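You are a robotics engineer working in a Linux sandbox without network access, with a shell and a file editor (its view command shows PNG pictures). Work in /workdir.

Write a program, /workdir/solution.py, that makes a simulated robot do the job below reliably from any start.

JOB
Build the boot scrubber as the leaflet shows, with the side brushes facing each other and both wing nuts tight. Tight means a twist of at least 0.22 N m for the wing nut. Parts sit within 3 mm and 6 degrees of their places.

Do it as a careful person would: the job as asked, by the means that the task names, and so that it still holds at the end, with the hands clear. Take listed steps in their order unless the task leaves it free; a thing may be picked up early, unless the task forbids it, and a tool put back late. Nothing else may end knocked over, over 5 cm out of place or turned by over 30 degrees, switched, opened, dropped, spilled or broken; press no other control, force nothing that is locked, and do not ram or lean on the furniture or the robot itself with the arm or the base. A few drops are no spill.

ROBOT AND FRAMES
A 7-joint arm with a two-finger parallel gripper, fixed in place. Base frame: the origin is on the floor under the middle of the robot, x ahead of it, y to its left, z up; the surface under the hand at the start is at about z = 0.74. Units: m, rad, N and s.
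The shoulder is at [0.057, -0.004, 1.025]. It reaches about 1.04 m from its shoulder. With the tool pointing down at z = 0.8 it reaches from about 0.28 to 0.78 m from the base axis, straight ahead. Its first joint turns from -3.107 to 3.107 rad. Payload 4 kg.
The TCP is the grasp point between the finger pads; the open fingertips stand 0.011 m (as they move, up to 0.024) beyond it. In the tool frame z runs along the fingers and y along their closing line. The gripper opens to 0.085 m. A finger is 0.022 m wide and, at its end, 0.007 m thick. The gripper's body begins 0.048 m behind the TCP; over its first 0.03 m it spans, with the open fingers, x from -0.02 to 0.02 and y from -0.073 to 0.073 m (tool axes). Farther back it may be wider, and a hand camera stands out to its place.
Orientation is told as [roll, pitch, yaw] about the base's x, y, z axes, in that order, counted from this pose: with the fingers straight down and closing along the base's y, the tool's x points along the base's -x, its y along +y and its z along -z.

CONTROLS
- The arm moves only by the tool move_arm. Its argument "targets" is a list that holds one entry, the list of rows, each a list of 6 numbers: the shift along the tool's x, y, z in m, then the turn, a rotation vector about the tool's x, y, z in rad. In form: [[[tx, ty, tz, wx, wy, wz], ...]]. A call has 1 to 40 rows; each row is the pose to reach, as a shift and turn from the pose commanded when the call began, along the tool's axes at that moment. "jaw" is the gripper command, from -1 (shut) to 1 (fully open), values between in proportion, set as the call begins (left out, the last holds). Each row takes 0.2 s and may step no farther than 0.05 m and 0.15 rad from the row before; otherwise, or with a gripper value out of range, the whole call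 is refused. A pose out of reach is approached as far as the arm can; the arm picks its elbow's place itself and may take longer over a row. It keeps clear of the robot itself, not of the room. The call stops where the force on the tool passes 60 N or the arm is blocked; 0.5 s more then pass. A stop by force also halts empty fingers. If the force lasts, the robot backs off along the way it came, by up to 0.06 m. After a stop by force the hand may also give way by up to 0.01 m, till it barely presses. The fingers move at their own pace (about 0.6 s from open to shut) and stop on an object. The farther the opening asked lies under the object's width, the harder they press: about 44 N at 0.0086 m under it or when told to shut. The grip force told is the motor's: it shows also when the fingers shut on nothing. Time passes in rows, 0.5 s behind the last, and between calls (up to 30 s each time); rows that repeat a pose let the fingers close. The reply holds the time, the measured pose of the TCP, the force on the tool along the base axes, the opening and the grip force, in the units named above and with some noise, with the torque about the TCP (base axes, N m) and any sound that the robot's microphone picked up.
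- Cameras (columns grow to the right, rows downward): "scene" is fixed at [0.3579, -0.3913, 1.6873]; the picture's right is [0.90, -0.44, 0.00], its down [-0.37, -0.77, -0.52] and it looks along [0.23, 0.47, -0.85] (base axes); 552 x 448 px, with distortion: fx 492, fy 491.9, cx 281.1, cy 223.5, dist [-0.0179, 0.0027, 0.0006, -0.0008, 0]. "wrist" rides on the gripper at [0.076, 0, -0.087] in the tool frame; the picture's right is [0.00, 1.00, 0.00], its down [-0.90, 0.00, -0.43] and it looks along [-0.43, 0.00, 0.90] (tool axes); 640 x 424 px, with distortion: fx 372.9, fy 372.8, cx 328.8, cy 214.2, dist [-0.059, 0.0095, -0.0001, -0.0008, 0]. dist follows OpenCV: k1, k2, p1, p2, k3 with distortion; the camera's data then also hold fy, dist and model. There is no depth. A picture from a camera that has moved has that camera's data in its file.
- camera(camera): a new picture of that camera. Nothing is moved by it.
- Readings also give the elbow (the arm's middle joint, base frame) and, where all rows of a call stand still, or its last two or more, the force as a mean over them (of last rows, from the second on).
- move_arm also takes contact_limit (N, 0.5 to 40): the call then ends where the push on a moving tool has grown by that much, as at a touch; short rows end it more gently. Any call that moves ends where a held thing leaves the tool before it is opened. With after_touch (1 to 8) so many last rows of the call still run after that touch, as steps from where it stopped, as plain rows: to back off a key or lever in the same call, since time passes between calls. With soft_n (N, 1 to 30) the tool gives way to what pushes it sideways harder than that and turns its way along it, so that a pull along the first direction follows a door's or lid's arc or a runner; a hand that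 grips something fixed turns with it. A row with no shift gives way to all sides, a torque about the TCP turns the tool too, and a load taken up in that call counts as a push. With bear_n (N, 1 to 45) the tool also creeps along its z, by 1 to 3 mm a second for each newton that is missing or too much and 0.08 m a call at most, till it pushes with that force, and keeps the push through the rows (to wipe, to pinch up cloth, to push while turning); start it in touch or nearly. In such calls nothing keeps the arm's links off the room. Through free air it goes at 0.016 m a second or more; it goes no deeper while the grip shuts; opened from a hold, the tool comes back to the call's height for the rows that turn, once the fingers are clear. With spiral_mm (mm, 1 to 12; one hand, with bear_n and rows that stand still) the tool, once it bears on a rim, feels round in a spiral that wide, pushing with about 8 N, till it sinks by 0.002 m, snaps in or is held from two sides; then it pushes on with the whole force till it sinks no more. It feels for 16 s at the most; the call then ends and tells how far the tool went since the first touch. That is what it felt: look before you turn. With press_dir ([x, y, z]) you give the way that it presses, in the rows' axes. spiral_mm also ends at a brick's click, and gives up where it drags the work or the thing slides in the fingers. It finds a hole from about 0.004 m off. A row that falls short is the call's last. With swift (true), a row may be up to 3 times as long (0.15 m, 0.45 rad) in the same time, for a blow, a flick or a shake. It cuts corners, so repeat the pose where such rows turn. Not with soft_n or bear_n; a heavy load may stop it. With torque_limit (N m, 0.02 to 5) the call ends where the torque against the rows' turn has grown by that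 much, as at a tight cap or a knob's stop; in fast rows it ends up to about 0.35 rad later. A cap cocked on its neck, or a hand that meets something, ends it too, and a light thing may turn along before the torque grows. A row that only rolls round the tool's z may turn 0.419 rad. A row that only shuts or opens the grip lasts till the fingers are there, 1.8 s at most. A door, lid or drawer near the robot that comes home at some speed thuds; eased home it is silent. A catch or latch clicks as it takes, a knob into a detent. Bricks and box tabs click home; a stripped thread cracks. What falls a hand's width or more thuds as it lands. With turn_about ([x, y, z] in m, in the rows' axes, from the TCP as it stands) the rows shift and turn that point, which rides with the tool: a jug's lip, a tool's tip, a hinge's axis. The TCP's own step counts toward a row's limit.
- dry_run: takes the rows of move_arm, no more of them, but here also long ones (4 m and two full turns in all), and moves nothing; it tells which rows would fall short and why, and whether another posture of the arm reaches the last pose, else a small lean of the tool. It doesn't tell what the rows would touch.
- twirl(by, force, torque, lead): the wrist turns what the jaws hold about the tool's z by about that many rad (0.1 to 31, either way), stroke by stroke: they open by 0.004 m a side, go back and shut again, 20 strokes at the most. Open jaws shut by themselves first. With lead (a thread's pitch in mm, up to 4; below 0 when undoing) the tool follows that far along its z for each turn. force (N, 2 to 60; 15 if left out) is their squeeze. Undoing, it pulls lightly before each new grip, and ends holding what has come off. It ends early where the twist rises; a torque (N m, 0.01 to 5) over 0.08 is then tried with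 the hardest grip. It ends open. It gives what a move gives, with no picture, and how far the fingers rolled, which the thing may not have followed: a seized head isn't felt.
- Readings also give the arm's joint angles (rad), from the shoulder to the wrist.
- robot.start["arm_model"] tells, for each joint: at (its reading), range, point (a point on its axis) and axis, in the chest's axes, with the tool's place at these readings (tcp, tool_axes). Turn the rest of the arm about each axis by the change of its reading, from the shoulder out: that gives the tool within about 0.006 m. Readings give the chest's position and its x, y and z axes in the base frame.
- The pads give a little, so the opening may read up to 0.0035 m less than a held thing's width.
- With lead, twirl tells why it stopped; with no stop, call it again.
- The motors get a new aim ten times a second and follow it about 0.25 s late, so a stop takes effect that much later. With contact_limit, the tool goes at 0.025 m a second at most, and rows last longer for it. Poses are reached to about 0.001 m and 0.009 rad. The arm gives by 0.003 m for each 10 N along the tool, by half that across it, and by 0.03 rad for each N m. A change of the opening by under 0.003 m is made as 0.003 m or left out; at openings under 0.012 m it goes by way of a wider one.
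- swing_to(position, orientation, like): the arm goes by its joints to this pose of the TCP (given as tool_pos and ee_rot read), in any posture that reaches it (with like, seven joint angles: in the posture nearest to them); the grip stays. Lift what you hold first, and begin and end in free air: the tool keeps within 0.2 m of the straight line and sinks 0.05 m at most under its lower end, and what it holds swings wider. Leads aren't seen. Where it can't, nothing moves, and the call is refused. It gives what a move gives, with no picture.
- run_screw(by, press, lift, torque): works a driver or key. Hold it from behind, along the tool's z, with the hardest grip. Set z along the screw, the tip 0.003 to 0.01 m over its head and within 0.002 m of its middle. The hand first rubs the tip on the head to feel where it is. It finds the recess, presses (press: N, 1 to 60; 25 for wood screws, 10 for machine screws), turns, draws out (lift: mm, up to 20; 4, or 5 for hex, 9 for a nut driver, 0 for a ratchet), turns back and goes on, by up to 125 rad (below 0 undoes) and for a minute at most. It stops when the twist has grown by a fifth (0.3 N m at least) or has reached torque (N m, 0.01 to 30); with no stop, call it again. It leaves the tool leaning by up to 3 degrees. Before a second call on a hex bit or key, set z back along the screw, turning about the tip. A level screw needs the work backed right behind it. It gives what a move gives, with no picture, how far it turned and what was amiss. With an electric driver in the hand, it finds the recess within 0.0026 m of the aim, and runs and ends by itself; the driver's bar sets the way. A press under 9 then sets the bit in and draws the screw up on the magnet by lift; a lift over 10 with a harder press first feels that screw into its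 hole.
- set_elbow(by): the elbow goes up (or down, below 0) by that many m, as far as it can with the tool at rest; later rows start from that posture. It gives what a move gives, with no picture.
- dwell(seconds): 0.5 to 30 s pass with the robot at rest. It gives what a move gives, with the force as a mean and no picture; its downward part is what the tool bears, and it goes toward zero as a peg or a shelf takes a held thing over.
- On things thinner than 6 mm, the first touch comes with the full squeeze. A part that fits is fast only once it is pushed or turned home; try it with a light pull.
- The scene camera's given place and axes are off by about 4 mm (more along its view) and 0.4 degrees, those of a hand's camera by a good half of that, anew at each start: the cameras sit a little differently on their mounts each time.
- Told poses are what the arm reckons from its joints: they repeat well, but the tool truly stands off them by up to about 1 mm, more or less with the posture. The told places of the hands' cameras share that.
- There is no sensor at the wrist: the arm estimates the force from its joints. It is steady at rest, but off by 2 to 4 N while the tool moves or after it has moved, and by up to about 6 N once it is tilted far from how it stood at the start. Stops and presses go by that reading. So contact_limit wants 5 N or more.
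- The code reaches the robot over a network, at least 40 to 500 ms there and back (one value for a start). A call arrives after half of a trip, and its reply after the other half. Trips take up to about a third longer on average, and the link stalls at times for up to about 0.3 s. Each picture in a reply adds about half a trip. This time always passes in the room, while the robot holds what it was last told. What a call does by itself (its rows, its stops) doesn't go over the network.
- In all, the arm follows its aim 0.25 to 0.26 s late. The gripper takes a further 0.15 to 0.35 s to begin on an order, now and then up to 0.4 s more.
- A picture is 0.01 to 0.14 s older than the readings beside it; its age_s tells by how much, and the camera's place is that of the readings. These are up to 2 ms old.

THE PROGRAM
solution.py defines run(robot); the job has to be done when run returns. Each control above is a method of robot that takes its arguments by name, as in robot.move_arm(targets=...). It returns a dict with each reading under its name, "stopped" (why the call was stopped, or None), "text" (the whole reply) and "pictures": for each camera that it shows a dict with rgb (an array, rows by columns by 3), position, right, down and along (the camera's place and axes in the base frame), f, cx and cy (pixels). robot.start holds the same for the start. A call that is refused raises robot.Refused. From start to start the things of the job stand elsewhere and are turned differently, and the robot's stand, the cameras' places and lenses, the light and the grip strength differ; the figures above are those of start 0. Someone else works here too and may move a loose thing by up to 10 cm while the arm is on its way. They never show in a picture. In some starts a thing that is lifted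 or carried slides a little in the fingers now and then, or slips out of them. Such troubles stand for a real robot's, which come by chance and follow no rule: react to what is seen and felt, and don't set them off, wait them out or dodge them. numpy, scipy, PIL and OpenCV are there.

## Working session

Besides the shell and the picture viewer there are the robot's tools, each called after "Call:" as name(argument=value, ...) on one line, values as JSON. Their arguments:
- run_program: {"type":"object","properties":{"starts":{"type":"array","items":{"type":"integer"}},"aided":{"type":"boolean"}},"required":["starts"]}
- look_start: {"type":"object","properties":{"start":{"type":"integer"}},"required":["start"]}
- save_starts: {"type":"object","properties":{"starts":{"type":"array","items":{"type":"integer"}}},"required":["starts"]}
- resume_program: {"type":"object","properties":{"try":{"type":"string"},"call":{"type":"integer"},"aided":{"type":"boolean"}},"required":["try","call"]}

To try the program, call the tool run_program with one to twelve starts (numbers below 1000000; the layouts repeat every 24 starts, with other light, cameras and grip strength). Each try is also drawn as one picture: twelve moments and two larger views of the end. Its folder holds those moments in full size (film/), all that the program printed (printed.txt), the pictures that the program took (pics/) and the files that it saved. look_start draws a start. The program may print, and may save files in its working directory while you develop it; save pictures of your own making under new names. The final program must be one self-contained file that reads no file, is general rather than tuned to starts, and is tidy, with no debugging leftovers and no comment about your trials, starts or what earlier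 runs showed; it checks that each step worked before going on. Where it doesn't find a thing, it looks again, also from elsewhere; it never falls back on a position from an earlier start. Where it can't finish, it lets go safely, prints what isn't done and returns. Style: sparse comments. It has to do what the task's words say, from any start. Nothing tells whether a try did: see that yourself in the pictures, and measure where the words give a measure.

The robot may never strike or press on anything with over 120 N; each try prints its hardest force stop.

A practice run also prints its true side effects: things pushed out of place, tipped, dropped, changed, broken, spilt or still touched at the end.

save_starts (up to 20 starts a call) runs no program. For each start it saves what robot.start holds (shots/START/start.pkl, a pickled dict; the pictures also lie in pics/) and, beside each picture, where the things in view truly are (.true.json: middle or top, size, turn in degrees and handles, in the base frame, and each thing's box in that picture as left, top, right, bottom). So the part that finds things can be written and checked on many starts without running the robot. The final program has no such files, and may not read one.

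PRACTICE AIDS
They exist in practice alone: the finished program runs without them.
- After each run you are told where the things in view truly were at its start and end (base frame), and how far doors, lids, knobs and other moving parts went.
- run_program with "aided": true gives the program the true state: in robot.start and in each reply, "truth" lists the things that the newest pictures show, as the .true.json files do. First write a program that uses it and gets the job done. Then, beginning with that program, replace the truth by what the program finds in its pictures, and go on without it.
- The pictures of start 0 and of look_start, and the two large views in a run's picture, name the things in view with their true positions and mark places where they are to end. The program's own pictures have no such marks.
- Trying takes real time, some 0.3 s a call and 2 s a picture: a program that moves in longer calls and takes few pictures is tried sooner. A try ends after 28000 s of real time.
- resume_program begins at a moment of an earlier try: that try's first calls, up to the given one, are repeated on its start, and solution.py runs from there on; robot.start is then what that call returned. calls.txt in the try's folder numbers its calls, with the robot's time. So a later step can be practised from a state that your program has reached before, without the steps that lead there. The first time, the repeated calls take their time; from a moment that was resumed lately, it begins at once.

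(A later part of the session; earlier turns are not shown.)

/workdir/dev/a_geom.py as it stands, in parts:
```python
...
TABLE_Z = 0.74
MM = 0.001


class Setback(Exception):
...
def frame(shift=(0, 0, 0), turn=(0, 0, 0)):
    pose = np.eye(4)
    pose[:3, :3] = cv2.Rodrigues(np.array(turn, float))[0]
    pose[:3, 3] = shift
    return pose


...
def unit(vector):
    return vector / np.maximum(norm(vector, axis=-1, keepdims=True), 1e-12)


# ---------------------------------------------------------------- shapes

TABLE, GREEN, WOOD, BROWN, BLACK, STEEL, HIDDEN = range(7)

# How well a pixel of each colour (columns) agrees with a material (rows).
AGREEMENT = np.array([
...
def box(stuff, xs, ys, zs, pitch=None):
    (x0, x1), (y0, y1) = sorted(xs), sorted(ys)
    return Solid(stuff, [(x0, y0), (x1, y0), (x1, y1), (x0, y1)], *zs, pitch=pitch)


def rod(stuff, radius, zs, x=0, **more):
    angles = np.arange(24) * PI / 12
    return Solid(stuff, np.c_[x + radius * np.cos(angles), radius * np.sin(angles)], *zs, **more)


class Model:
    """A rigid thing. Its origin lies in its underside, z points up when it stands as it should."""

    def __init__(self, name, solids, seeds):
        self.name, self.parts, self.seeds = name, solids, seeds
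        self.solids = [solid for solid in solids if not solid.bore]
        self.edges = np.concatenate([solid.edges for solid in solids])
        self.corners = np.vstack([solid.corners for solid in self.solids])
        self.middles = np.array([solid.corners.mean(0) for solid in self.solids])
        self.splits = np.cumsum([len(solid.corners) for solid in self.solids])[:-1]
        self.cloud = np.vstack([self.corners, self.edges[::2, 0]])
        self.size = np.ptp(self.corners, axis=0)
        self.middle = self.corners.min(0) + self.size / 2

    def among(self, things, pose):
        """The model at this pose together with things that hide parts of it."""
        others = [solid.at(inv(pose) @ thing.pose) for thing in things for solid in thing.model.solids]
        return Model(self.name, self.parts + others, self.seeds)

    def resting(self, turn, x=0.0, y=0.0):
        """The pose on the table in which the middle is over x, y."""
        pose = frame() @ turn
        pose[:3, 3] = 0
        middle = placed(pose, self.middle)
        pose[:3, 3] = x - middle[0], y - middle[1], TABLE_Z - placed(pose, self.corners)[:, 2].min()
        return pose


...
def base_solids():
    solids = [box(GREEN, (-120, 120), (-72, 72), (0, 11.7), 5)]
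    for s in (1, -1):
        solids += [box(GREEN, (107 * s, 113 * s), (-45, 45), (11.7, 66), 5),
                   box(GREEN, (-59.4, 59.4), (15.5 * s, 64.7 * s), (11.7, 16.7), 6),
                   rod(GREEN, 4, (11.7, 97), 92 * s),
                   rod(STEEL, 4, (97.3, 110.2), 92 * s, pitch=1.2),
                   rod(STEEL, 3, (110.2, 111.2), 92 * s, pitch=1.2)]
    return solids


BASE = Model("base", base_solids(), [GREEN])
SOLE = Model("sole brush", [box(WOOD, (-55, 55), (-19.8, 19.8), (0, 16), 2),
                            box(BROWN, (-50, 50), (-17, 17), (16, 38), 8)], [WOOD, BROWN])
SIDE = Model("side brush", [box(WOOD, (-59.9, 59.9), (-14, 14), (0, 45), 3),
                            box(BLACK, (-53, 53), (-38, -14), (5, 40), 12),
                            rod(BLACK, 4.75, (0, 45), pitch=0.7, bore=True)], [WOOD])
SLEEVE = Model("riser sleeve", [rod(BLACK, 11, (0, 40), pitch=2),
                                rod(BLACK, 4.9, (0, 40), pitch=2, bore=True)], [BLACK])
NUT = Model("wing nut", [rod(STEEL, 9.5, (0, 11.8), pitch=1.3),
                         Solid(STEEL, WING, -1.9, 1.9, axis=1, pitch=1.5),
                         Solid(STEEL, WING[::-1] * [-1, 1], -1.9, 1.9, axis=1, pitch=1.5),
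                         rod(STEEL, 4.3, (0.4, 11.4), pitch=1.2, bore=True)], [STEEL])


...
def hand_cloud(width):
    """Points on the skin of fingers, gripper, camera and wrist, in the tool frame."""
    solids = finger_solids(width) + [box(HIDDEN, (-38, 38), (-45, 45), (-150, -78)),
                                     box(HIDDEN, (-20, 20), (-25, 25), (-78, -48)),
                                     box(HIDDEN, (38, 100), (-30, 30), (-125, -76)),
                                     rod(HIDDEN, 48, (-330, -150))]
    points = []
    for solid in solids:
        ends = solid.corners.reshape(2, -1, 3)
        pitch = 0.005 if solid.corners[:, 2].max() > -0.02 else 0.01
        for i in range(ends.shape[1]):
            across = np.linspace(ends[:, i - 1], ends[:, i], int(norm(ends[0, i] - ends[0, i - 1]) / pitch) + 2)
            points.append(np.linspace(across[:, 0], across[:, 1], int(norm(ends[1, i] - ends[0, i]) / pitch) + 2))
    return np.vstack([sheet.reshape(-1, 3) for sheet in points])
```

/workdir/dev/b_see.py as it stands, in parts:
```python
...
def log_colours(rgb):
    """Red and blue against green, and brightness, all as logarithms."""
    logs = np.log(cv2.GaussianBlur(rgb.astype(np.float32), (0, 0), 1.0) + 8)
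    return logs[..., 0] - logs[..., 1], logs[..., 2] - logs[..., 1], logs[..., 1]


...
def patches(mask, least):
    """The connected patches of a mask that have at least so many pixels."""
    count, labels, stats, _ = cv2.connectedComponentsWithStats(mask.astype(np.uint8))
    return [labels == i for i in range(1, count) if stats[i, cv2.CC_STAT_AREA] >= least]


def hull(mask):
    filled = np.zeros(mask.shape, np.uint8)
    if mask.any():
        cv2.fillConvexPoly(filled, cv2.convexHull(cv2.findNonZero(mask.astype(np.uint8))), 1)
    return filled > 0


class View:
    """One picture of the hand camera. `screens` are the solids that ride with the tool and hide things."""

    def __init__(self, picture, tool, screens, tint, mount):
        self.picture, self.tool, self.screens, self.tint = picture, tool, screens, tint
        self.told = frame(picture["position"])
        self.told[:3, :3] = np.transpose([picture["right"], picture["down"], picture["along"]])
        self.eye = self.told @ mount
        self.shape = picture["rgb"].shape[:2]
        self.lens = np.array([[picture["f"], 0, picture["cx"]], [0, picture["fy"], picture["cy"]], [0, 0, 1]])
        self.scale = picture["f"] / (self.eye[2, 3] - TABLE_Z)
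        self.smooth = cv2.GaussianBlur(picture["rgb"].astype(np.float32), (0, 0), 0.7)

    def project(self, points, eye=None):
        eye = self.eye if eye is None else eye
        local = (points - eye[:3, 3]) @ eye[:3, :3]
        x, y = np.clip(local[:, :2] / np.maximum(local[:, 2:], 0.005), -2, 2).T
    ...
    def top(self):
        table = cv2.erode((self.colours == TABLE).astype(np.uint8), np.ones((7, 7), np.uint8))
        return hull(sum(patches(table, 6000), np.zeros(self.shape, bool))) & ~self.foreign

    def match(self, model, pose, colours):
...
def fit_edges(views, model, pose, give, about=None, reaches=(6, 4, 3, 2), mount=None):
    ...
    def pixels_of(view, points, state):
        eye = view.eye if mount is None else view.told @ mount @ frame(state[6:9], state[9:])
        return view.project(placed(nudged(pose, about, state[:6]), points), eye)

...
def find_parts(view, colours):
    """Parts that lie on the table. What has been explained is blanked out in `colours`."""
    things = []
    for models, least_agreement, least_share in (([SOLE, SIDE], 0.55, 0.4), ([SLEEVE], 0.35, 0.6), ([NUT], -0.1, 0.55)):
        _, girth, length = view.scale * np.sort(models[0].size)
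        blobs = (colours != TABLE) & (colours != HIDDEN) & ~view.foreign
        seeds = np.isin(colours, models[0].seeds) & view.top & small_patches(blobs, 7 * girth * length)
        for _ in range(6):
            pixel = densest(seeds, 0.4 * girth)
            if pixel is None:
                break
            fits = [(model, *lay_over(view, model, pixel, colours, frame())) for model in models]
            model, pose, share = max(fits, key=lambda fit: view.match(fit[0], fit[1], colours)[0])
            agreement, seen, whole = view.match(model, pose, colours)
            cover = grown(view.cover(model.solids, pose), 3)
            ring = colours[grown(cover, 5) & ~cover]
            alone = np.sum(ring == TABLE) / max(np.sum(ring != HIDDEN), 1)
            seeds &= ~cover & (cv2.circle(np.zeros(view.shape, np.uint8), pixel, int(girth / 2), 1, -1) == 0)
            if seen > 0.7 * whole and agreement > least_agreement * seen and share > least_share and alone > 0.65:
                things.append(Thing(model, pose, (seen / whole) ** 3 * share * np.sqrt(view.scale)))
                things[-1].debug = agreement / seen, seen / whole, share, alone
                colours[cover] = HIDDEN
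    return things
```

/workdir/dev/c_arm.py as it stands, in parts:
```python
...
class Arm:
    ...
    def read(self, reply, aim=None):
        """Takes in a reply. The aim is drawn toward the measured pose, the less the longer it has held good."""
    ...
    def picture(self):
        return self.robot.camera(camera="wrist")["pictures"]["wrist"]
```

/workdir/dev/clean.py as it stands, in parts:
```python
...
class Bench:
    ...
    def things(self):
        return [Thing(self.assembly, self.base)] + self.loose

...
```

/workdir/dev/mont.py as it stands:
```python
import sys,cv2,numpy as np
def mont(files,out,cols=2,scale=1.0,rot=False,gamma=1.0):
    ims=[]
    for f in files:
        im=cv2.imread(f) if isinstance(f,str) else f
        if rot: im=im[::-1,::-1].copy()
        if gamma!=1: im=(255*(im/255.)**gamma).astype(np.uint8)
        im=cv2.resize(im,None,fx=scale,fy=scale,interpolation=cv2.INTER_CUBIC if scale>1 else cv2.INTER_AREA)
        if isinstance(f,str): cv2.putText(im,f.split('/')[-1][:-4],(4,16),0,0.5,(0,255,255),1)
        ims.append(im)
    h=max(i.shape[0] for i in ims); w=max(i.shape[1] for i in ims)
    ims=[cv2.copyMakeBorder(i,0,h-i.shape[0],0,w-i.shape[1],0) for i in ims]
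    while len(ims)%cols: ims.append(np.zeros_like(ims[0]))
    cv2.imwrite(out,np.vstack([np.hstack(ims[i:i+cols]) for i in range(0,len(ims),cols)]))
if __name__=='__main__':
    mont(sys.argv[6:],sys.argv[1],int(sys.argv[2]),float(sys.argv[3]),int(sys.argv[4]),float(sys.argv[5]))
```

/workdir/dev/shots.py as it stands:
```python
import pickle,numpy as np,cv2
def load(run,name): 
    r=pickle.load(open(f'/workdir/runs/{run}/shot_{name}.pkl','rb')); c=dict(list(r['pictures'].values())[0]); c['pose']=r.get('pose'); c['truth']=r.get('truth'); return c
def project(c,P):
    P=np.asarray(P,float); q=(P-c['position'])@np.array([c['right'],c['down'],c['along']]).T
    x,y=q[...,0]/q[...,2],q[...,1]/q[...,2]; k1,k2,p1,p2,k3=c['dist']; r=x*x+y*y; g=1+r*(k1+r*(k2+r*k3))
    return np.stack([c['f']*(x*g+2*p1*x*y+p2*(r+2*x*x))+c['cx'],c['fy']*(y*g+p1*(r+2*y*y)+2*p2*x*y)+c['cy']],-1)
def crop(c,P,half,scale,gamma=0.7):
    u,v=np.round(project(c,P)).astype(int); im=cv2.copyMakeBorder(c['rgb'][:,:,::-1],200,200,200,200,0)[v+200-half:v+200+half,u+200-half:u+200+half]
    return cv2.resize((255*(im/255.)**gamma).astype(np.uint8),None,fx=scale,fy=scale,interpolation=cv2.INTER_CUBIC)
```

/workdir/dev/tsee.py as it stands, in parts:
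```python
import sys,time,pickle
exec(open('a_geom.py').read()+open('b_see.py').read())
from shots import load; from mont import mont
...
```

```bash
cd /workdir/dev; cat e_plan.py f_job.py z_debug.py tv.py
```

```text
# ---------------------------------------------------------------- planning

STANDOFF = 0.11

# Heights of the fingertips over a part's underside when fitting and when fetching, and the opening to let go.
Hold = namedtuple("Hold", "fit fetch release")
HOLDS = {SOLE: Hold(0.009, 0.004, 0.052), SLEEVE: Hold(0.025, 0.012, 0.036),
         SIDE: Hold(0.020, 0.010, 0.070), NUT: Hold(0.003, 0.003, 0.056)}

# In the order of the leaflet; each seat has a twin, half a turn round the base.
SEATS = {SOLE: frame((0, POCKET_Y, PLATE_TOP)), SLEEVE: frame((STUD_X, 0, PLATE_TOP)),
         SIDE: frame((STUD_X, 0, 0.052), (0, 0, -PI / 2)), NUT: frame((STUD_X, 0, 0.097))}

# The part is held at `held` in the tool frame. It goes to a seat on the base, or else to a spot on the table.
Plan = namedtuple("Plan", "thing tool held opening seat spot")


def grasp(footing, width, tips, tilt=0.0, along=0.0):
    """Tool pose that closes along the footing's y, with the fingertips this high over it."""
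    shift = 0.011 * np.sin(tilt)
    return backed(footing @ frame((along + shift, 0, tips + abs(shift)), (0, -tilt, 0)) @ DOWN, finger_reach(width))


def footings(thing):
    """Frames under the thing's middle, with y along a way in which the fingers can close on it."""
    x, y, _ = thing.middle
    if thing.model is SLEEVE:
        headings = heading(thing.middle - SHOULDER) + np.arange(16) * PI / 8
    else:
        headings = heading(thing.pose[:3, 0]) + np.array([0, PI])
    return [frame((x, y, TABLE_Z), (0, 0, angle)) for angle in headings]


def seated_tool(model, seat, held):
    """The tool pose that sets a held part on a seat (in the base frame), turned as suits the arm."""
    upright = frame(seat[:3, 3])
    if model is NUT:
        tool = seat @ inv(held)
        return nudged(tool, upright, [0, 0, 0, 0, 0, 1.4 - to_polar(tool)[5]])
    turns = {SOLE: [0, PI], SIDE: [0], SLEEVE: []}[model]
    tools = [seat @ spun(turn) @ inv(held) for turn in turns]
    if model is SLEEVE:
        turn = -heading(inv(held)[:3, 0])
        tools = [seat @ spun(turn + flip) @ inv(held) for flip in (PI, 0)]
        return tools[0] if abs(to_polar(tools[0])[5]) < 2.5 else tools[1]
    return min(tools, key=lambda tool: abs(to_polar(tool)[5]))


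class Planner:
    def __init__(self, bench):
        self.bench = bench

    def opening_for(self, tool, width, thing, things, least=0.0):
        """An opening with which the hand gets to this grasp and closes without touching anything, if any."""
        others = [other for other in things if other is not thing]
        if self.bench.clearance(placed(tool, hand_cloud(round(width, 3))), others) < 0.003:
            return None
        for spare, margin in ((0.026, 0.005), (0.018, 0.003), (0.011, 0.002)):
            opening = round(min(max(width + spare, least), OPEN), 3)
            if all(self.bench.clearance(placed(backed(tool, back), hand_cloud(opening)), things) > margin
                   for back in (0, 0.02, 0.045, 0.075, STANDOFF)):
                return opening
        return None

    def effort(self, tool):
        """Prefers a wrist near its middle, and the grasp that the hand is already lined up for."""
        shift, turn = apart(self.bench.arm.tool, backed(tool, STANDOFF))
        return 0.1 * abs(to_polar(tool)[5]) - 0.3 * (shift < 0.02 and turn < 0.19)

    def direct(self, thing, seats, things):
        """A straight grasp from which the part goes right onto one of the seats."""
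        model = thing.model
        tools = [grasp(footing, model.size[1], HOLDS[model].fit) for footing in footings(thing)]
        for tool in sorted(filter(reachable, tools), key=self.effort):
            held = inv(tool) @ thing.pose
            goals = [(seated_tool(model, self.bench.base @ seat, held), seat) for seat in seats]
            goals = [(abs(to_polar(goal)[5]), seat) for goal, seat in goals if reachable(goal)]
            opening = goals and self.opening_for(tool, model.size[1], thing, things)
            if opening:
                return Plan(thing, tool, held, opening, min(goals, key=lambda goal: goal[0])[1], None)
        return None

    def fetch(self, thing, suits):
        """Any grasp, however slanted, that brings the part to a free spot where it suits."""
        model, things = thing.model, self.bench.things
        others = [other for other in things if other is not thing]
        width = model.size[1]
        alongs = (0, -0.02, -0.04, 0.02, 0.04) if model.size[0] > 0.1 else (0,)
        skews = (0,) if model is SLEEVE else (0, 0.2, -0.2, 0.35, -0.35, 0.5, -0.5, 0.62, -0.62)
        options = []
        for footing, along, skew, tilt in product(footings(thing), alongs, skews, (0, 0.25, 0.5, 0.7, 0.9, 1.05)):
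            pinch = footing @ frame((along, 0, 0))
            tool = grasp(pinch @ spun(skew), width, HOLDS[model].fetch, tilt)
            if reachable(tool) and reachable(backed(raised(tool, 0.03), 0.03)):
                lined_up = nudged(thing.pose, pinch, [0, 0, 0, 0, 0, skew])
                options.append((tilt + 2.5 * abs(skew) + 8 * abs(along) + self.effort(tool), tool, lined_up, skew))
        for _, tool, lined_up, skew in sorted(options, key=lambda option: option[0])[:120]:
            if skew and self.bench.clearance(placed(lined_up, model.cloud), others) < 0.002:
                continue
            opening = self.opening_for(tool, width, thing, things, OPEN if skew else 0)
            held = inv(tool) @ lined_up
            spot = self.free_spot(model, tool, held, others, suits) if opening else None
            if spot is not None:
                return Plan(thing, tool, held, opening, None, spot)
        return None

    def free_spot(self, model, tool, held, others, suits):
        """A pose on bare table, well clear of everything, in which the held part can be set down."""
        pose = tool @ held
        middle = placed(pose, model.middle)
        rest = spun(-heading(tool[:3, 0])) @ pose
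        places = [SHOULDER[:2] + radius * np.array([np.cos(bearing), np.sin(bearing)])
                  for radius in (0.60, 0.54, 0.48, 0.42, 0.36) for bearing in np.arange(-0.7, 1.2, 0.09)]
        places.sort(key=lambda place: norm(place - middle[:2]) + 0.5 * abs(norm(place - SHOULDER[:2]) - 0.54))
        for room, place, roll in product((0.028, 0.015), places, (0, 0.7, -0.7, 1.4, -1.4)):
            spot = model.resting(spun(heading(place - SHOULDER[:2]) + roll) @ rest, *place)
            goal = spot @ inv(held)
            if not (reachable(goal) and reachable(raised(goal, TRAVEL_Z - goal[2, 3]))):
                continue
            outline = placed(spot, model.middle + 1.2 * (model.cloud - model.middle)) + [0, 0, 0.03]
            if self.bench.clearance(outline, []) < 0.025:
                continue
            if min(self.bench.clearance(points + [0, 0, 0.026], others) for points in (placed(spot, model.cloud),)) < room:
                continue
            thing = Thing(model, spot)
            if self.opening_for(goal, model.size[1], thing, others + [thing]) and suits(thing, others + [thing]):
                return spot
        return None

    def next_move(self, model, seats):
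        things = self.bench.things
        parts = sorted((thing for thing in things if thing.model is model),
                       key=lambda thing: norm(thing.middle - self.bench.arm.tool[:3, 3]))
        for thing in parts:
            plan = self.direct(thing, seats, things)
            if plan:
                return plan
        for thing in parts:
            plan = self.fetch(thing, lambda moved, things: self.direct(moved, seats, things))
            if plan:
                return plan
        raise Setback(f"no {model.name} can be grasped")


# ---------------------------------------------------------------- the job

TIGHT = 0.4


class Job:
    def __init__(self, robot):
        self.arm = Arm(robot)
        self.bench = Bench(self.arm)
        self.planner = Planner(self.bench)

    def open_seats(self, model):
        taken = [thing.pose[:3, 3] for thing in self.bench.fitted if thing.model is model]
        seats = [spun(turn) @ SEATS[model] for turn in (0, PI)]
        return [seat for seat in seats if all(norm(seat[:3, 3] - place) > 0.03 for place in taken)]

    def step(self, model):
        bench = self.bench
        if not any(thing.model is model for thing in bench.loose):
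            bench.search(model)
        plan = self.take(lambda: self.planner.next_move(model, self.open_seats(model)))
        if plan.seat is None:
            self.set_down(plan.spot)
        else:
            self.fit(plan.seat)

    def take(self, planning):
        """Looks at the part from close by until the plan stands, then grasps it."""
        arm, bench = self.arm, self.bench
        plan = planning()
        for _ in range(5):
            bench.note(bench.look_from(backed(plan.tool, STANDOFF)))
            before, plan = plan, planning()
            shift, turn = apart(before.tool, plan.tool)
            if shift < 0.015 and turn < 0.25:
                break
        else:
            raise Setback("the part is never where it was expected")
        model = plan.thing.model
        arm.reach(backed(plan.tool, STANDOFF - 0.02), opening=plan.opening)
        if not arm.line(plan.tool, contact_limit=12):
            raise Setback(f"the hand met something on its way to the {model.name}")
        arm.grip(0)
        bench.loose.remove(plan.thing)
        if not -0.005 < arm.width - model.size[1] < 0.003:
            raise Setback(f"the fingers did not close properly on the {model.name}")
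        along, _, deep = offset(plan.tool, arm.tool)[:3]
        arm.held, arm.held_width = Thing(model, frame((-along, 0, -deep)) @ plan.held), arm.width
        return plan

    def check_hold(self, view):
        """Finds how the held part sits in the fingers now."""
        held = self.arm.held
        view = self.bench.again(view, finger_solids(self.arm.width))
        pose = view.tool @ held.pose
        _, rough = climb(lambda pose: view.match(held.model, pose, view.colours)[0], held.model, pose,
                         (0.004, 0, 0.004, 0, 0.1, 0), axes=view.tool[:3, :3])
        fits = [fit_edges([view], held.model, start, IN_HAND, about=view.tool, reaches=(10, 6, 4, 3)) for start in (pose, rough)]
        pose, share = fits[1] if fits[1][1] > fits[0][1] + 0.05 else fits[0]
        held.pose = inv(view.tool) @ pose
        return share

    def let_go(self, opening):
        self.arm.held = None
        self.arm.grip(opening)

    def set_down(self, spot):
        arm, model = self.arm, self.arm.held.model
        goal = spot @ inv(arm.held.pose)
        self.check_hold(self.bench.look_from(raised(goal, 0.09)))
        goal = spot @ inv(arm.held.pose)
        arm.reach(raised(goal, 0.05))
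        arm.line(raised(goal, -0.004), contact_limit=7)
        self.let_go(min(model.size[1] + 0.024, OPEN))
        self.bench.loose.append(Thing(model, spot))
        arm.reach(backed(arm.aim, 0.06))

    def fit(self, seat):
        arm, bench, model = self.arm, self.bench, self.arm.held.model
        mouth = 0.02 if model is SOLE else STUD_TOP
        depth = {SOLE: -0.002, SLEEVE: 0.008, SIDE: -0.002, NUT: 0.003}[model]
        for attempt in range(4):
            goal = seated_tool(model, bench.base @ seat, arm.held.pose)
            view = bench.look_from(raised(goal, STUD_TOP + 0.02 - seat[2, 3]))
            self.check_hold(view)
            if not bench.refit_base(bench.again(view, finger_solids(arm.width) + arm.held.solids)):
                bench.locate_base()
                continue
            before, goal = goal, seated_tool(model, bench.base @ seat, arm.held.pose)
            if apart(before, goal)[0] > 0.008:
                continue
            arm.reach(raised(goal, mouth + 0.008 - seat[2, 3]))
            arm.line(raised(goal, depth), contact_limit=7)
            short = arm.tool[2, 3] - goal[2, 3]
            if short < {SOLE: 0.003, SLEEVE: 0.012, SIDE: 0.003, NUT: 0.0105}[model]:
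                break
            arm.rise(goal[2, 3] + mouth + 0.015 - seat[2, 3])
        else:
            raise Setback(f"the {model.name} does not go onto its seat")
        if model is NUT:
            self.screw(bench.base @ seat)
        else:
            self.let_go(HOLDS[model].release)
        arm.rise(0.92)
        bench.fitted.append(Thing(model, seat))
        bench.refit_base(bench.look())

    def screw(self, seat):
        """Runs the nut down by half turns until it resists."""
        arm = self.arm
        axis = frame((arm.tool @ arm.held.pose)[:3, 3])
        arm.held = None
        for stroke in range(24):
            start = arm.aim
            angles = np.linspace(0, -1.75 - arm.roll, 2 + int((1.75 + arm.roll) / 0.2))[1:]
            options = {"bear_n": 5} if stroke < 2 else {"torque_limit": 0.5}
            done = arm.follow([nudged(start, axis, [0, 0, 0, 0, 0, angle]) for angle in angles], **options)
            loaded = arm.twist() if not done else 0
            arm.grip(HOLDS[NUT].release)
            if not done and abs(loaded - arm.twist()) > TIGHT:
                return
            back = PI if arm.roll < -0.8 else 0
            tool = grasp(frame((*axis[:2, 3], seat[2, 3]), (0, 0, heading(arm.tool[:3, 0]))), NUT.size[1], 0.004)
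            arm.follow([nudged(tool, axis, [0, 0, 0, 0, 0, angle]) for angle in np.linspace(0, back, 10)])
            arm.grip(0)
        raise Setback("the wing nut does not get tight")

    def build(self):
        self.bench.first_survey()
        for model in SEATS:
            for _ in range(8):
                if self.open_seats(model):
                    try:
                        self.step(model)
                    except Setback as why:
                        if self.arm.held:
                            raise
                        self.arm.grip(OPEN if self.arm.width < 0.003 else min(self.arm.width + 0.01, OPEN))
                        self.arm.rise(TRAVEL_Z)
                        self.bench.note(self.bench.look_from(lookout(*to_polar(self.arm.tool)[:2], 0)))
                        if "slipped" in str(why) and not any(t.model is model and t.merit > 0 and norm(t.middle[:2] - self.arm.tool[:2, 3]) < 0.15 for t in self.bench.loose):
                            raise
        self.arm.travel(from_polar(0.45, 0, 1.05))


def run(robot):
    job = Job(robot)
    try:
        job.build()
    except Setback as why:
        print("Not done:", why)


# ==== development logging
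import pickle as _pk, time as _time, traceback as _tb
_LOG = open('log.txt', 'w', buffering=1)
_S = {'n': 0, 'truth': None, 'calls': 0}
def _log(*a):
    print(f"[{_S['calls']}]", *a, file=_LOG)
def _f(v, k=1000, d=1):
    return np.round(np.asarray(v) * k, d).tolist()
def _pose(p):
    return f"{_f(p[:3,3])} yaw {np.degrees(heading(p[:3,0])):.1f} tilt {np.degrees(np.arccos(min(1,abs(p[2,2])))):.1f}"
def _near(name, p):
    c = [t for t in (_S['truth'] or []) if name in t['name']]
    if not c: return ''
    t = min(c, key=lambda t: norm(np.array(t['centre']) - p))
    return f"err {_f(p - t['centre'])} tyaw {t['yaw']} ttilt {t['tilt']}"
class _Robot:
    def __init__(s, r): s._r = r; s.start = r.start; s.Refused = r.Refused
    def __getattr__(s, name):
        def call(**kw):
            rep = getattr(s._r, name)(**kw); _S['calls'] += 1
            if name == 'camera':
                _S['truth'] = rep.get('truth'); return rep
            known = ('clock','tool_pos','ee_rot','wrist_force','moment','grip_','joint','elbow','chest','mean force')
            extra = [t[:110] for t in rep['text'].split('\n') if not t.startswith(known)]
            o = {k: (round(v, 2) if k == 'jaw' else v) for k, v in kw.items() if k != 'targets'}
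            _log('   .', name[:4], len(kw['targets'][0]) if 'targets' in kw else '', o or '', 'p', _f(rep['tool_pos']), 'r', rep['ee_rot'], 'F', rep['wrist_force'], 'Mz', rep['moment'][2], 'w', rep['grip_width'], rep['grip_force'], 'q', rep['joint angles'][2], rep['joint angles'][6], *extra)
            if extra: _log('EXTRA', *extra)
            return rep
        return call
def _wrap(cls, name, after):
    inner = getattr(cls, name)
    def outer(self, *a, **k):
        t = _time.process_time(); r = inner(self, *a, **k)
        after(self, r, _time.process_time() - t, *a); return r
    setattr(cls, name, outer)
def _looked(b, v, t):
    _S['n'] += 1; h = b.arm.held
    _pk.dump(dict(picture=v.picture, tool=v.tool, width=b.arm.width, tint=b.tint, mount=b.mount, base=b.base, truth=_S['truth'], held=h and (h.model.name, h.pose.copy()), fitted=[(x.model.name, x.pose) for x in b.fitted], loose=[(x.model.name, x.pose, x.merit) for x in b.loose]), open(f"v{_S['n']}.pkl", 'wb'))
    _log('  look', _S['n'])
_wrap(Bench, 'look', _looked)
_wrap(Bench, 'calibrate', lambda b, r, t: _log('CAL', _f(offset(np.eye(4), b.mount)), _pose(b.base), _near('base', b.base[:3, 3] + [0, 0, .0555])))
_wrap(Bench, 'first_survey', lambda b, r, t: [_log('  loose', x.model.name, _pose(x.pose), round(x.merit), _near(x.model.name, x.middle)) for x in b.loose])
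_wrap(Bench, 'refit_base', lambda b, r, t, v: _log('BASE', r, _pose(b.base), 'share %.2f' % fit_edges([v], b.assembly, b.base, BASE_GIVE, reaches=(2,))[1], _f(v.agreement(b.assembly, b.base), 1, 2)))
_wrap(Bench, 'locate_base', lambda b, r, t, *a: _log('LOCATE', _pose(b.base)))
_wrap(Planner, 'next_move', lambda p, r, t, *a: _log('PLAN', r.thing.model.name, 'seat' if r.seat is not None else 'spot ' + _pose(r.spot), 'at', _pose(r.thing.pose), round(r.thing.merit), _near(r.thing.model.name, r.thing.middle), 'polar', _f(to_polar(r.tool), 1, 2), 'open', r.opening, '%.1fs' % t))
_ch = Job.check_hold
def _check(j, v):
    b = j.arm.held.pose.copy(); r = _ch(j, v); h = j.arm.held
    _log('HOLD', h.model.name, r, 'mid', _f(placed(h.pose, h.model.middle) - placed(b, h.model.middle)), 'turn', _f(Rotation.from_matrix(h.pose[:3, :3] @ b[:3, :3].T).as_rotvec(), 57.3), _near(h.model.name, placed(v.tool @ h.pose, h.model.middle)))
    return r
Job.check_hold = _check
_si = Setback.__init__
def _sinit(s, *a):
    _si(s, *a); _log('SETBACK', *a); print('setback:', *a)
Setback.__init__ = _sinit
_run = run
def run(robot):
    t = _time.time()
    try: _run(_Robot(robot))
    except Exception: _log(_tb.format_exc()); print(_tb.format_exc()[-500:])
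    _log('END', round(_time.time() - t), 's')
import sys,pickle
exec(open('/workdir/dev/clean.py').read())
from mont import mont
MODELS={m.name:m for m in (BASE,SOLE,SIDE,SLEEVE,NUT)}
PAL=np.array([[200,220,220],[0,160,0],[0,170,255],[20,40,140],[0,0,0],[255,160,120],[128,128,128]],np.uint8)
def ld(run,n,screen=False):
    d=pickle.load(open(f'/workdir/runs/{run}/v{n}.pkl','rb'))
    held=d['held'] and Thing(MODELS[d['held'][0]],d['held'][1])
    d['heldthing']=held; d['fittedthings']=[Thing(MODELS[a],b) for a,b in d['fitted']]
    v=View(d['picture'],d['tool'],finger_solids(d['width'])+(held.solids if held and screen else []),d['tint'],d['mount'])
    return v,d
def overlay(v,things,cls=False,k=1,box=None,gamma=0.7):
    im=PAL[v.colours] if cls else (255*(v.picture['rgb'][:,:,::-1]/255.)**gamma).astype(np.uint8)
    im=cv2.resize(im,None,fx=k,fy=k,interpolation=cv2.INTER_CUBIC)
    for t,c in zip(things,[(255,0,255),(0,255,255),(255,255,0)]*9):
        for u,w in v.visible_edges(t.model,t.pose)[1]: cv2.circle(im,(int(round((u+.5)*k-.5)),int(round((w+.5)*k-.5))),0 if k<2 else 1,c,-1)
    return im if box is None else im[box[1]*k:box[3]*k,box[0]*k:box[2]*k]
```

View /workdir/start0/pics/000_scene.png

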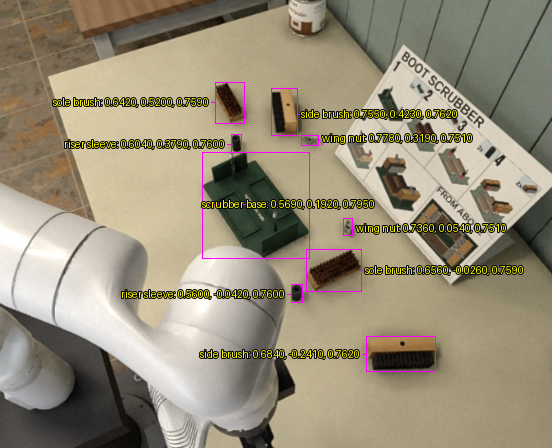

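```bash
cd /workdir; ls; ls runs; ls runs/013_start3 | head -40; cat runs/013_start3/log.txt | cut -c1-260 | tail -30; cat dev/mont.py; cat dev/t3.py; nproc
```

```text
dev
pics
runs
shots
solution.py
start0
v
002_start1
004_start0
005_start0
006_start0
007_start0
008_start0
009_start15
010_start1
010_start10
010_start13
010_start19
010_start20
010_start21
010_start3
010_start6
011_start0
012_start0
013_start1
013_start2
013_start3
013_start5
014_start0
calls.txt
film
film.png
log.txt
pics
printed.txt
solution.py
v1.pkl
v10.pkl
v11.pkl
v12.pkl
v13.pkl
v14.pkl
v2.pkl
v3.pkl
v4.pkl
v5.pkl
v6.pkl
v7.pkl
v8.pkl
v9.pkl
[20]   look 10
[20] PLAN sole brush seat at [649.3, 26.1, 740.0] yaw -116.1 tilt 0.0 23 err [0.3, -0.9, 0.0] tyaw -116.0 ttilt 0 polar [0.59, 0.04, 0.77, 0.0, 0.0, 1.07] open 0.066 0.0s
[21]    . move 1 {'jaw': 0.55} p [648.9, 26.1, 860.9] r [-0.002, 0.002, -2.026] F [-1.0, -0.2, 0.2] Mz 0.02 w 0.0659 0.0 q -0.454 0.829
[22]    . move 5 {'contact_limit': 12} p [649.5, 26.4, 771.0] r [-0.002, 0.002, -2.026] F [-1.0, 0.1, 0.7] Mz 0.03 w 0.0659 0.0 q -0.428 0.785
[23]    . move 1 {'jaw': -1.0} p [649.3, 26.4, 771.3] r [-0.002, 0.002, -2.026] F [-0.7, 0.2, 0.5] Mz 0.03 w 0.04 29.7 q -0.428 0.785
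[24]    . move 17  p [609.0, 225.0, 902.5] r [-0.003, 0.002, -1.384] F [-0.4, -1.5, -1.1] Mz 0.01 w 0.04 29.8 q -0.602 1.082
[25]   look 11
[25] HOLD sole brush 0.7206894466729815 mid [-0.3, -0.2, 1.2] turn [0.0, -1.0, -0.0] err [-0.1, -0.6, -1.0] tyaw -79.0 ttilt 0
[25] BASE True [647.6, 231.7, 739.9] yaw -79.0 tilt 0.0 share 0.72 [0.99, 0.44]
[26]    . move 6  p [608.1, 224.8, 800.2] r [0.0, 0.016, -1.384] F [-1.6, 0.1, -0.2] Mz -0.04 w 0.04 29.8 q -0.579 1.028
[27]    . move 1 {'contact_limit': 7} p [608.5, 224.8, 783.7] r [0.0, 0.011, -1.384] F [-2.6, -0.8, 3.9] Mz -0.08 w 0.04 30.2 q -0.565 1.019
[28]    . move 1 {'jaw': 0.22} p [608.4, 224.6, 782.3] r [-0.004, 0.017, -1.375] F [-1.4, -1.0, 0.3] Mz -0.04 w 0.0522 0.1 q -0.571 1.033
[29]    . move 7  p [608.3, 224.0, 919.7] r [-0.003, 0.019, -1.374] F [-1.8, -0.5, -0.9] Mz -0.06 w 0.0522 0.1 q -0.625 1.105
[30]   look 12
[30] BASE True [647.5, 231.9, 740.5] yaw -79.2 tilt 0.0 share 0.76 [0.92, 0.81]
[30] PLAN sole brush spot [423.5, 477.4, 740.0] yaw 52.7 tilt 0.0 at [782.5, 495.5, 740.0] yaw 13.5 tilt 0.0 15 err [-1.5, 0.5, 0.0] tyaw 13.0 ttilt 0 polar [0.85, 0.61, 0.77, -0.18, -0.47, -0.38] open 0.066 0.1s
[31]    . move 23 {'jaw': 1.0} p [706.2, 477.2, 865.4] r [0.0, 0.501, -2.906] F [-0.6, -1.2, 0.3] Mz 0.01 w 0.0851 0.1 q -0.112 -0.693
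[32]   look 13
[32] PLAN sole brush spot [423.5, 477.4, 740.0] yaw 52.7 tilt 0.0 at [784.7, 495.0, 740.0] yaw 13.2 tilt 0.0 29 err [0.7, -0.0, 0.0] tyaw 13.0 ttilt 0 polar [0.85, 0.61, 0.77, -0.18, -0.46, -0.38] open 0.066 0.1s
[33]    . move 2 {'jaw': 0.55} p [717.9, 479.6, 847.8] r [0.0, 0.501, -2.906] F [-1.7, 0.6, 0.6] Mz -0.15 w 0.0659 0.0 q -0.112 -0.677
[34]    . move 5 {'contact_limit': 12} p [759.7, 488.9, 769.1] r [0.0, 0.501, -2.915] F [-0.7, -0.4, -0.1] Mz 0.06 w 0.0659 0.0 q -0.113 -0.613
[35]    . move 1 {'jaw': -1.0} p [759.9, 488.7, 769.1] r [0.0, 0.501, -2.915] F [-0.7, -0.5, -0.3] Mz 0.06 w 0.04 29.9 q -0.113 -0.614
[36]    . move 24  p [745.5, 476.5, 940.2] r [0.0, 0.501, -2.913] F [-1.0, -0.1, 2.2] Mz -0.15 w 0.0292 0.1 q -0.131 -0.522 stopped in row 8: the held thing left the tool; the commanded pose is now the measured one
[36] EXTRA stopped in row 8: the held thing left the tool; the commanded pose is now the measured one
[36] SETBACK the sole brush slipped out of the fingers
[37]    . move 1 {'jaw': -0.08} p [745.3, 476.4, 940.3] r [-0.002, 0.503, -2.915] F [-1.7, -0.1, 0.6] Mz -0.17 w 0.0389 0.0 q -0.131 -0.527
[38]    . move 1  p [742.1, 473.7, 949.3] r [-0.002, 0.503, -2.915] F [-0.6, -0.8, -0.1] Mz -0.09 w 0.0389 0.0 q -0.131 -0.527
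[39]    . move 15 {'jaw': 1.0} p [681.3, 431.2, 1109.1] r [0.002, 0.438, -2.536] F [-1.5, -0.7, -0.4] Mz -0.1 w 0.0851 0.1 q -0.295 -0.054
[40]   look 14
[40] END 77 s
import sys,cv2,numpy as np
def mont(files,out,cols=2,scale=1.0,rot=False,gamma=1.0):
    ims=[]
    for f in files:
        im=cv2.imread(f) if isinstance(f,str) else f
        if rot: im=im[::-1,::-1].copy()
        if gamma!=1: im=(255*(im/255.)**gamma).astype(np.uint8)
        im=cv2.resize(im,None,fx=scale,fy=scale,interpolation=cv2.INTER_CUBIC if scale>1 else cv2.INTER_AREA)
        if isinstance(f,str): cv2.putText(im,f.split('/')[-1][:-4],(4,16),0,0.5,(0,255,255),1)
        ims.append(im)
    h=max(i.shape[0] for i in ims); w=max(i.shape[1] for i in ims)
    ims=[cv2.copyMakeBorder(i,0,h-i.shape[0],0,w-i.shape[1],0) for i in ims]
    while len(ims)%cols: ims.append(np.zeros_like(ims[0]))
    cv2.imwrite(out,np.vstack([np.hstack(ims[i:i+cols]) for i in range(0,len(ims),cols)]))
if __name__=='__main__':
    mont(sys.argv[6:],sys.argv[1],int(sys.argv[2]),float(sys.argv[3]),int(sys.argv[4]),float(sys.argv[5]))
from tv import *
ims=[]
for run in ('013_start1','013_start2','013_start3','013_start5'):
    row=[]
    for n in (1,2,4,5):
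        v,d=ld(run,n)
        light=cv2.GaussianBlur(log_colours(v.picture['rgb'])[2],(0,0),1.2)
        g=np.hypot(cv2.Sobel(light,-1,1,0),cv2.Sobel(light,-1,0,1))/8
        m=(v.colours==TABLE)&(g<0.012)
        m=cv2.erode(m.astype(np.uint8),np.ones((5,5),np.uint8))
        top=hull(sum(patches(m,12000),np.zeros(v.shape,bool)))
        im=overlay(v,[],gamma=1); im[~top,2]=200; im[(m==0)&top,0]=255; ims.append(im)
mont(ims,'../v/a.png',4,0.5)
2
```

```bash
cd /workdir; cat runs/01[1-4]*/log.txt | grep EXTRA | sed 's/^\[[0-9]*\] //; s/[0-9.]\+/N/g' | sort | uniq -c | sort -rn | cut -c1-260; grep -h "bear_n" runs/013_start1/log.txt | cut -c1-300 | head -4; sed -n '/^def run/,$p' runs/014_start0/solution.py | tail -60; python3 - <<'E'
import json,glob,numpy as np
for s in range(24):
    f=glob.glob(f'/workdir/shots/{s}/pics/*scene.true.json')[0]
    t=json.load(open(f)); t=t if isinstance(t,list) else t['things']
    b=[x for x in t if 'base' in x['name']]
    if not b: print(s,'none'); continue
    b=b[0]; c=np.array(b['centre'][:2])-[0.06,0]; y=np.radians(b['yaw']); a=np.array([np.cos(y),np.sin(y)])
    print(s, np.round(np.linalg.norm(c),3), round(np.degrees(np.arccos(abs(a@c)/np.linalg.norm(c)))), sorted(np.round([np.linalg.norm(c+k*.092*a) for k in (1,-1)],3).tolist()), end=' | ')
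E
```

```text
     25 EXTRA stopped in row N: the torque grew by the amount asked; the commanded pose is now the measured one
     12 EXTRA stopped in row N: the force on the tool changed by as much as was asked; the commanded pose now lies on the ro
      5 EXTRA stopped in row N: the held thing left the tool; the commanded pose is now the measured one
      2 EXTRA out of reach, approached as far as the arm can: row N
      1 EXTRA heard: thud
[134]    . move 14 {'bear_n': 5} p [521.6, 125.4, 869.8] r [0.005, -0.021, 2.058] F [-4.6, -4.3, 4.8] Mz 0.13 w 0.0187 20.0 q 0.25 -1.166
[135]    . move 2 {'bear_n': 5} p [521.3, 125.4, 869.6] r [0.009, -0.018, 1.658] F [-4.2, -3.9, 1.8] Mz 0.03 w 0.0187 19.4 q 0.358 -1.501
[140]    . move 14 {'bear_n': 5} p [522.4, 123.8, 863.2] r [0.007, 0.002, 2.045] F [-8.9, -7.1, 6.1] Mz 0.06 w 0.0175 19.5 q -0.574 -1.73
[141]    . move 2 {'bear_n': 5} p [521.8, 123.5, 863.0] r [0.012, 0.002, 1.658] F [-10.8, -5.8, 5.4] Mz 0.08 w 0.0175 19.9 q -0.459 -2.037
def run(robot):
    job = Job(robot)
    try:
        job.build()
    except Setback as why:
        print("Not done:", why)

def run(robot):
    a = Arm(robot); log = open('log.txt', 'w')
    a.travel(from_polar(0.55, 0.2, 0.95, roll=1.57))
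    def roll(total, n, dz=0):
        r = robot.move_arm(targets=[[[0, 0, dz, 0, 0, total * k / n] for k in range(1, n + 1)]])
        print(round(total, 2), n, r['clock'], r['tool_pos'], r['ee_rot'], r['joint angles'], r['stopped'], file=log)
    for n in (8, 8, 14, 14, 24, 24):
        roll(PI, n, 0.001); roll(-PI, n, -0.001)
    try: roll(4.0, 20); roll(-4.0, 20)
    except Exception as e: print(e, file=log)
0 0.544 75 [0.528, 0.574] | 1 0.566 17 [0.479, 0.654] | 2 0.457 4 [0.365, 0.549] | 3 0.632 79 [0.622, 0.655] | 4 0.673 22 [0.589, 0.759] | 5 0.59 83 [0.586, 0.608] | 6 0.483 87 [0.487, 0.496] | 7 0.397 58 [0.357, 0.452] | 8 0.602 52 [0.551, 0.663] | 9 0.591 77 [0.578, 0.618] | 10 0.399 35 [0.328, 0.477] | 11 0.59 54 [0.541, 0.648] | 12 0.559 80 [0.55, 0.583] | 13 0.527 63 [0.492, 0.575] | 14 0.505 9 [0.414, 0.596] | 15 0.664 11 [0.574, 0.754] | 16 0.628 70 [0.602, 0.665] | 17 0.478 6 [0.387, 0.57] | 18 0.497 37 [0.427, 0.573] | 19 0.475 6 [0.383, 0.566] | 20 0.635 68 [0.607, 0.675] | 21 0.696 69 [0.668, 0.735] | 22 0.587 17 [0.5, 0.676] | 23 0.569 77 [0.556, 0.596] | 
```

```bash
cd /workdir/dev; mkdir -p old && cp [a-f]_*.py z_debug.py old/; python3 - <<'E'
import re
s=open('a_geom.py').read()
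s=s.replace('''MM = 0.001
''','''MM = 0.001
UP = np.array([0.0, 0.0, 1.0])
''')
s=s.replace('''    return vector / np.maximum(norm(vector, axis=-1, keepdims=True), 1e-12)

''','''    return vector / np.maximum(norm(vector, axis=-1, keepdims=True), 1e-12)


def between(one, other):
    """Rotation vector of the least turn that takes one direction to another."""
    return unit(np.cross(one, other) + [1e-9, 0, 0]) * np.arccos(np.clip(np.dot(one, other), -1, 1))

''')
s=s.replace('''    """A rigid thing. Its origin lies in its underside, z points up when it stands as it should."""

    def __init__(self, name, solids, seeds):
        self.name, self.parts, self.seeds = name, solids, seeds
''','''    """A rigid thing. Its origin lies in its underside, z points up when it stands as it should.

    It is sought by the colours in `seeds`. `rests` are its directions that can point up when it lies on the table.
    """

    def __init__(self, name, solids, seeds=(), rests=(UP,)):
        self.name, self.parts, self.seeds, self.rests = name, solids, seeds, unit(np.array(rests, float))
''')
s=s.replace("return Model(self.name, self.parts + others, self.seeds)","return Model(self.name, self.parts + others)")
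s=s.replace('''BASE = Model("base", base_solids(), [GREEN])
SOLE = Model("sole brush", [box(WOOD, (-55, 55), (-19.8, 19.8), (0, 16), 2),
                            box(BROWN, (-50, 50), (-17, 17), (16, 38), 8)], [WOOD, BROWN])
''','''BASE = Model("base", base_solids())
SOLE = Model("sole brush", [box(WOOD, (-55, 55), (-19.8, 19.8), (0, 16), 2),
                            box(BROWN, (-50, 50), (-17, 17), (16, 38), 8)],
             [WOOD, BROWN], [UP, (0, 1, 0), (0, -1, 0), (1, 0, 0), -UP])
''')
s=s.replace("pitch=0.7, bore=True)], [WOOD])","pitch=0.7, bore=True)],\n             [WOOD], [UP, -UP, (0, -1, 0), (0, 1, 0), (1, 0, 0)])")
s=s.replace("pitch=2, bore=True)], [BLACK])","pitch=2, bore=True)],\n               [BLACK], [UP, -UP, (0, 1, 0)])")
s=s.replace("pitch=1.2, bore=True)], [STEEL])","pitch=1.2, bore=True)],\n            [STEEL], [UP, (0, 1, 0), (0, 0.8, -0.6)])")
s=s.replace("    return solids\n\n\n\n\n@lru","    return solids\n\n\n@lru")
s=s.replace('''                                     rod(HIDDEN, 48, (-330, -150))]''','''                                     rod(HIDDEN, 48, (-260, -150)), rod(HIDDEN, 75, (-380, -260))]''')
s=s.replace("pitch = 0.005 if solid.corners[:, 2].max() > -0.02 else 0.01","pitch = 0.005 if solid.corners[:, 2].max() > -0.02 else 0.012")
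open('a_geom.py','w').write(s)

s=open('b_see.py').read()
s=s.replace('''class View:
    """One picture of the hand camera. `screens` are the solids that ride with the tool and hide things."""

    def __init__(self, picture, tool, screens, tint, mount):
        self.picture, self.tool, self.screens, self.tint = picture, tool, screens, tint
        self.told = frame(picture["position"])
        self.told[:3, :3] = np.transpose([picture["right"], picture["down"], picture["along"]])
        self.eye = self.told @ mount
''','''def told_eye(picture):
    eye = frame(picture["position"])
    eye[:3, :3] = np.transpose([picture["right"], picture["down"], picture["along"]])
    return eye


class View:
    """One picture of the hand camera, which sits at `mount` on the tool. `screens` ride with the tool too."""

    def __init__(self, picture, tool, screens, tint, mount):
        self.picture, self.tool, self.screens, self.tint = picture, tool, screens, tint
        self.eye = tool @ mount
''')
s=s.replace('''        table = cv2.erode((self.colours == TABLE).astype(np.uint8), np.ones((7, 7), np.uint8))
        return hull(sum(patches(table, 6000), np.zeros(self.shape, bool))) & ~self.foreign
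''','''        """The table top, which is smooth and of one colour, with all that lies on it."""
        light = cv2.GaussianBlur(log_colours(self.picture["rgb"])[2], (0, 0), 1.2)
        smooth = np.hypot(*np.gradient(light)) < 0.012
        table = cv2.erode((smooth & (self.colours == TABLE)).astype(np.uint8), np.ones((5, 5), np.uint8))
        return hull(sum(patches(table, 12000), np.zeros(self.shape, bool))) & ~self.foreign
''')
s=s.replace("view.told @ mount @ frame","view.tool @ mount @ frame")
s=s.replace("                things[-1].debug = agreement / seen, seen / whole, share, alone\n","")
open('b_see.py','w').write(s)
E
cat tsee.py; python3 - <<'E'
import pickle,glob,json
d=pickle.load(open('/workdir/shots/3/start.pkl','rb')); print(d.keys()); print({k:(v if k!='rgb' else v.shape) for k,v in d['pictures']['wrist'].items()}); print(d['tool_pos'],d['ee_rot']); print([(j['range']) for j in d['arm_model']['joints']] if 'joints' in d['arm_model'] else d['arm_model'])
E
```

```text
import sys,time,pickle
exec(open('a_geom.py').read()+open('b_see.py').read())
from shots import load; from mont import mont
PAL=np.array([[200,220,220],[0,160,0],[0,170,255],[20,40,140],[0,0,0],[255,160,120],[128,128,128]],np.uint8)
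def mkview(c,tint,w=0.085,mount=np.eye(4)):
    T=frame(c['pose'][0]); T[:3,:3]=c['pose'][1]; return View(c,T,finger_solids(w),tint,mount)
def overlay(v,things,cls=False):
    im=PAL[v.colours] if cls else v.picture['rgb'][:,:,::-1].copy()
    if cls: im[~v.top]//=2
    for t in things:
        for u,w in v.visible_edges(t.model,t.pose)[1]: im[int(round(w)),int(round(u))]=(255,0,255)
    return im
if __name__=='__main__':
  ims=[]
  for s in (1,3,6,19,20,21):
    R=f'010_start{s}'; T=pickle.load(open(f'../runs/{R}/truth.pkl','rb')); tint=table_tint(load(R,'sv0')); hit={i:[] for i in range(len(T))}; t0=time.time(); st={}
    vs=[mkview(load(R,n),tint) for n in ('sv0','sv1','sv3','c0')]
    b=max(filter(None,[find_base(v,BASE) for v in vs]),key=lambda t:t.merit)
    pose,mount=fit_edges(vs,BASE,b.pose,ON_TABLE,reaches=(8,6,4,3,2),mount=np.eye(4)); print(np.round(offset(np.eye(4),mount)*1e3,1),np.round(pose[:2,3]-T[0]['centre'][:2],4))
    for n in [f'sv{k}' for k in range(5)]+[f'c{i}' for i in (0,1,2,3,7,8)]:
        v=mkview(load(R,n),tint,mount=mount); col=v.colours.copy(); col[grown(v.cover(BASE.solids,pose),4)]=HIDDEN; th=find_parts(v,col); bad=False
        for t in th:
            c=[(norm(t.middle[:2]-x['centre'][:2]),i) for i,x in enumerate(T) if t.model.name in x['name']]; d,i=min(c)
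            ye=np.degrees(wrap((heading(t.pose[:3,0])-np.radians(T[i]['yaw']+90*(t.model is SIDE)*-1))*(1 if t.model is SIDE else 2))/(1 if t.model is SIDE else 2))*(t.model is not SLEEVE)
            if d>0.008 or abs(ye)>10: print('  BAD',s,n,t.model.name,round(d,3),round(ye),np.round(t.debug,2)); bad=True
            else: hit[i].append(n); st.setdefault(t.model.name,[]).append((*t.debug,d*1e3,abs(ye)))
        if bad and len(ims)<8: ims+=[overlay(v,th,True)]
    print(s,round(time.time()-t0,1),[f"{sum(n[0]=='s' for n in h)}/{sum(n[0]=='c' for n in h)}" for h in list(hit.values())[1:9]])
    print('   ',' | '.join(f"{k[:4]} {np.min(v,0)[[0,2,3]].round(2)} {np.max(v,0)[4:].round(1)}" for k,v in st.items()))
  if ims: mont(ims,'../v/a.png',4,0.5)
dict_keys(['stopped', 'text', 'clock', 'tool_pos', 'ee_rot', 'wrist_force', 'moment', 'grip_width', 'grip_force', 'joint angles', 'elbow', 'chest position', 'chest axes', 'pictures', 'arm_model'])
{'position': array([0.3062, 0.1923, 1.2169]), 'right': array([-1.7e-03,  1.0e+00,  2.0e-04]), 'down': array([0.903 , 0.0015, 0.4296]), 'along': array([ 4.296e-01,  9.000e-04, -9.030e-01]), 'f': 372.9, 'cx': 328.8, 'cy': 214.2, 'fy': 372.8, 'dist': array([-0.059 ,  0.0095, -0.0001, -0.0008,  0.    ]), 'model': 'radial', 'age_s': 0.023, 'rgb': (424, 640, 3)}
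[0.3822, 0.1935, 1.1294] [0.0, 0.0, 0.002]
{'at': [0.02112, 0.19513, -0.64839, 1.41494, 0.11694, 1.5701, 2.48221], 'range': [[-3.05433, 3.05433], [-2.19911, 2.19911], [-3.05433, 3.05433], [0.03491, 2.53073], [-3.05433, 3.05433], [-2.04204, 2.04204], [-3.05433, 3.05433]], 'point': [[0.06, 0.0, -0.1284], [0.0601, -0.0054, 0.0], [0.101, -0.0109, 0.2064], [0.138, -0.005, 0.4135], [0.2987, 0.1278, 0.4142], [0.3823, 0.1929, 0.4141], [0.3821, 0.1931, 0.2467]], 'axis': [[0.0, 0.0, 1.0], [-0.021, 0.9998, 0.0], [-0.1939, -0.0041, -0.981], [-0.6091, 0.7844, 0.1171], [-0.7898, -0.6133, 0.0004], [-0.6133, 0.7898, 0.0004], [0.0, -0.0005, 1.0]], 'slides': [False, False, False, False, False, False, False], 'tcp': [0.3821, 0.1932, 0.1046], 'tool_axes': [[-1.0, -0.0008, 0.0], [-0.0008, 1.0, 0.0005], [0.0, 0.0005, -1.0]]}
```

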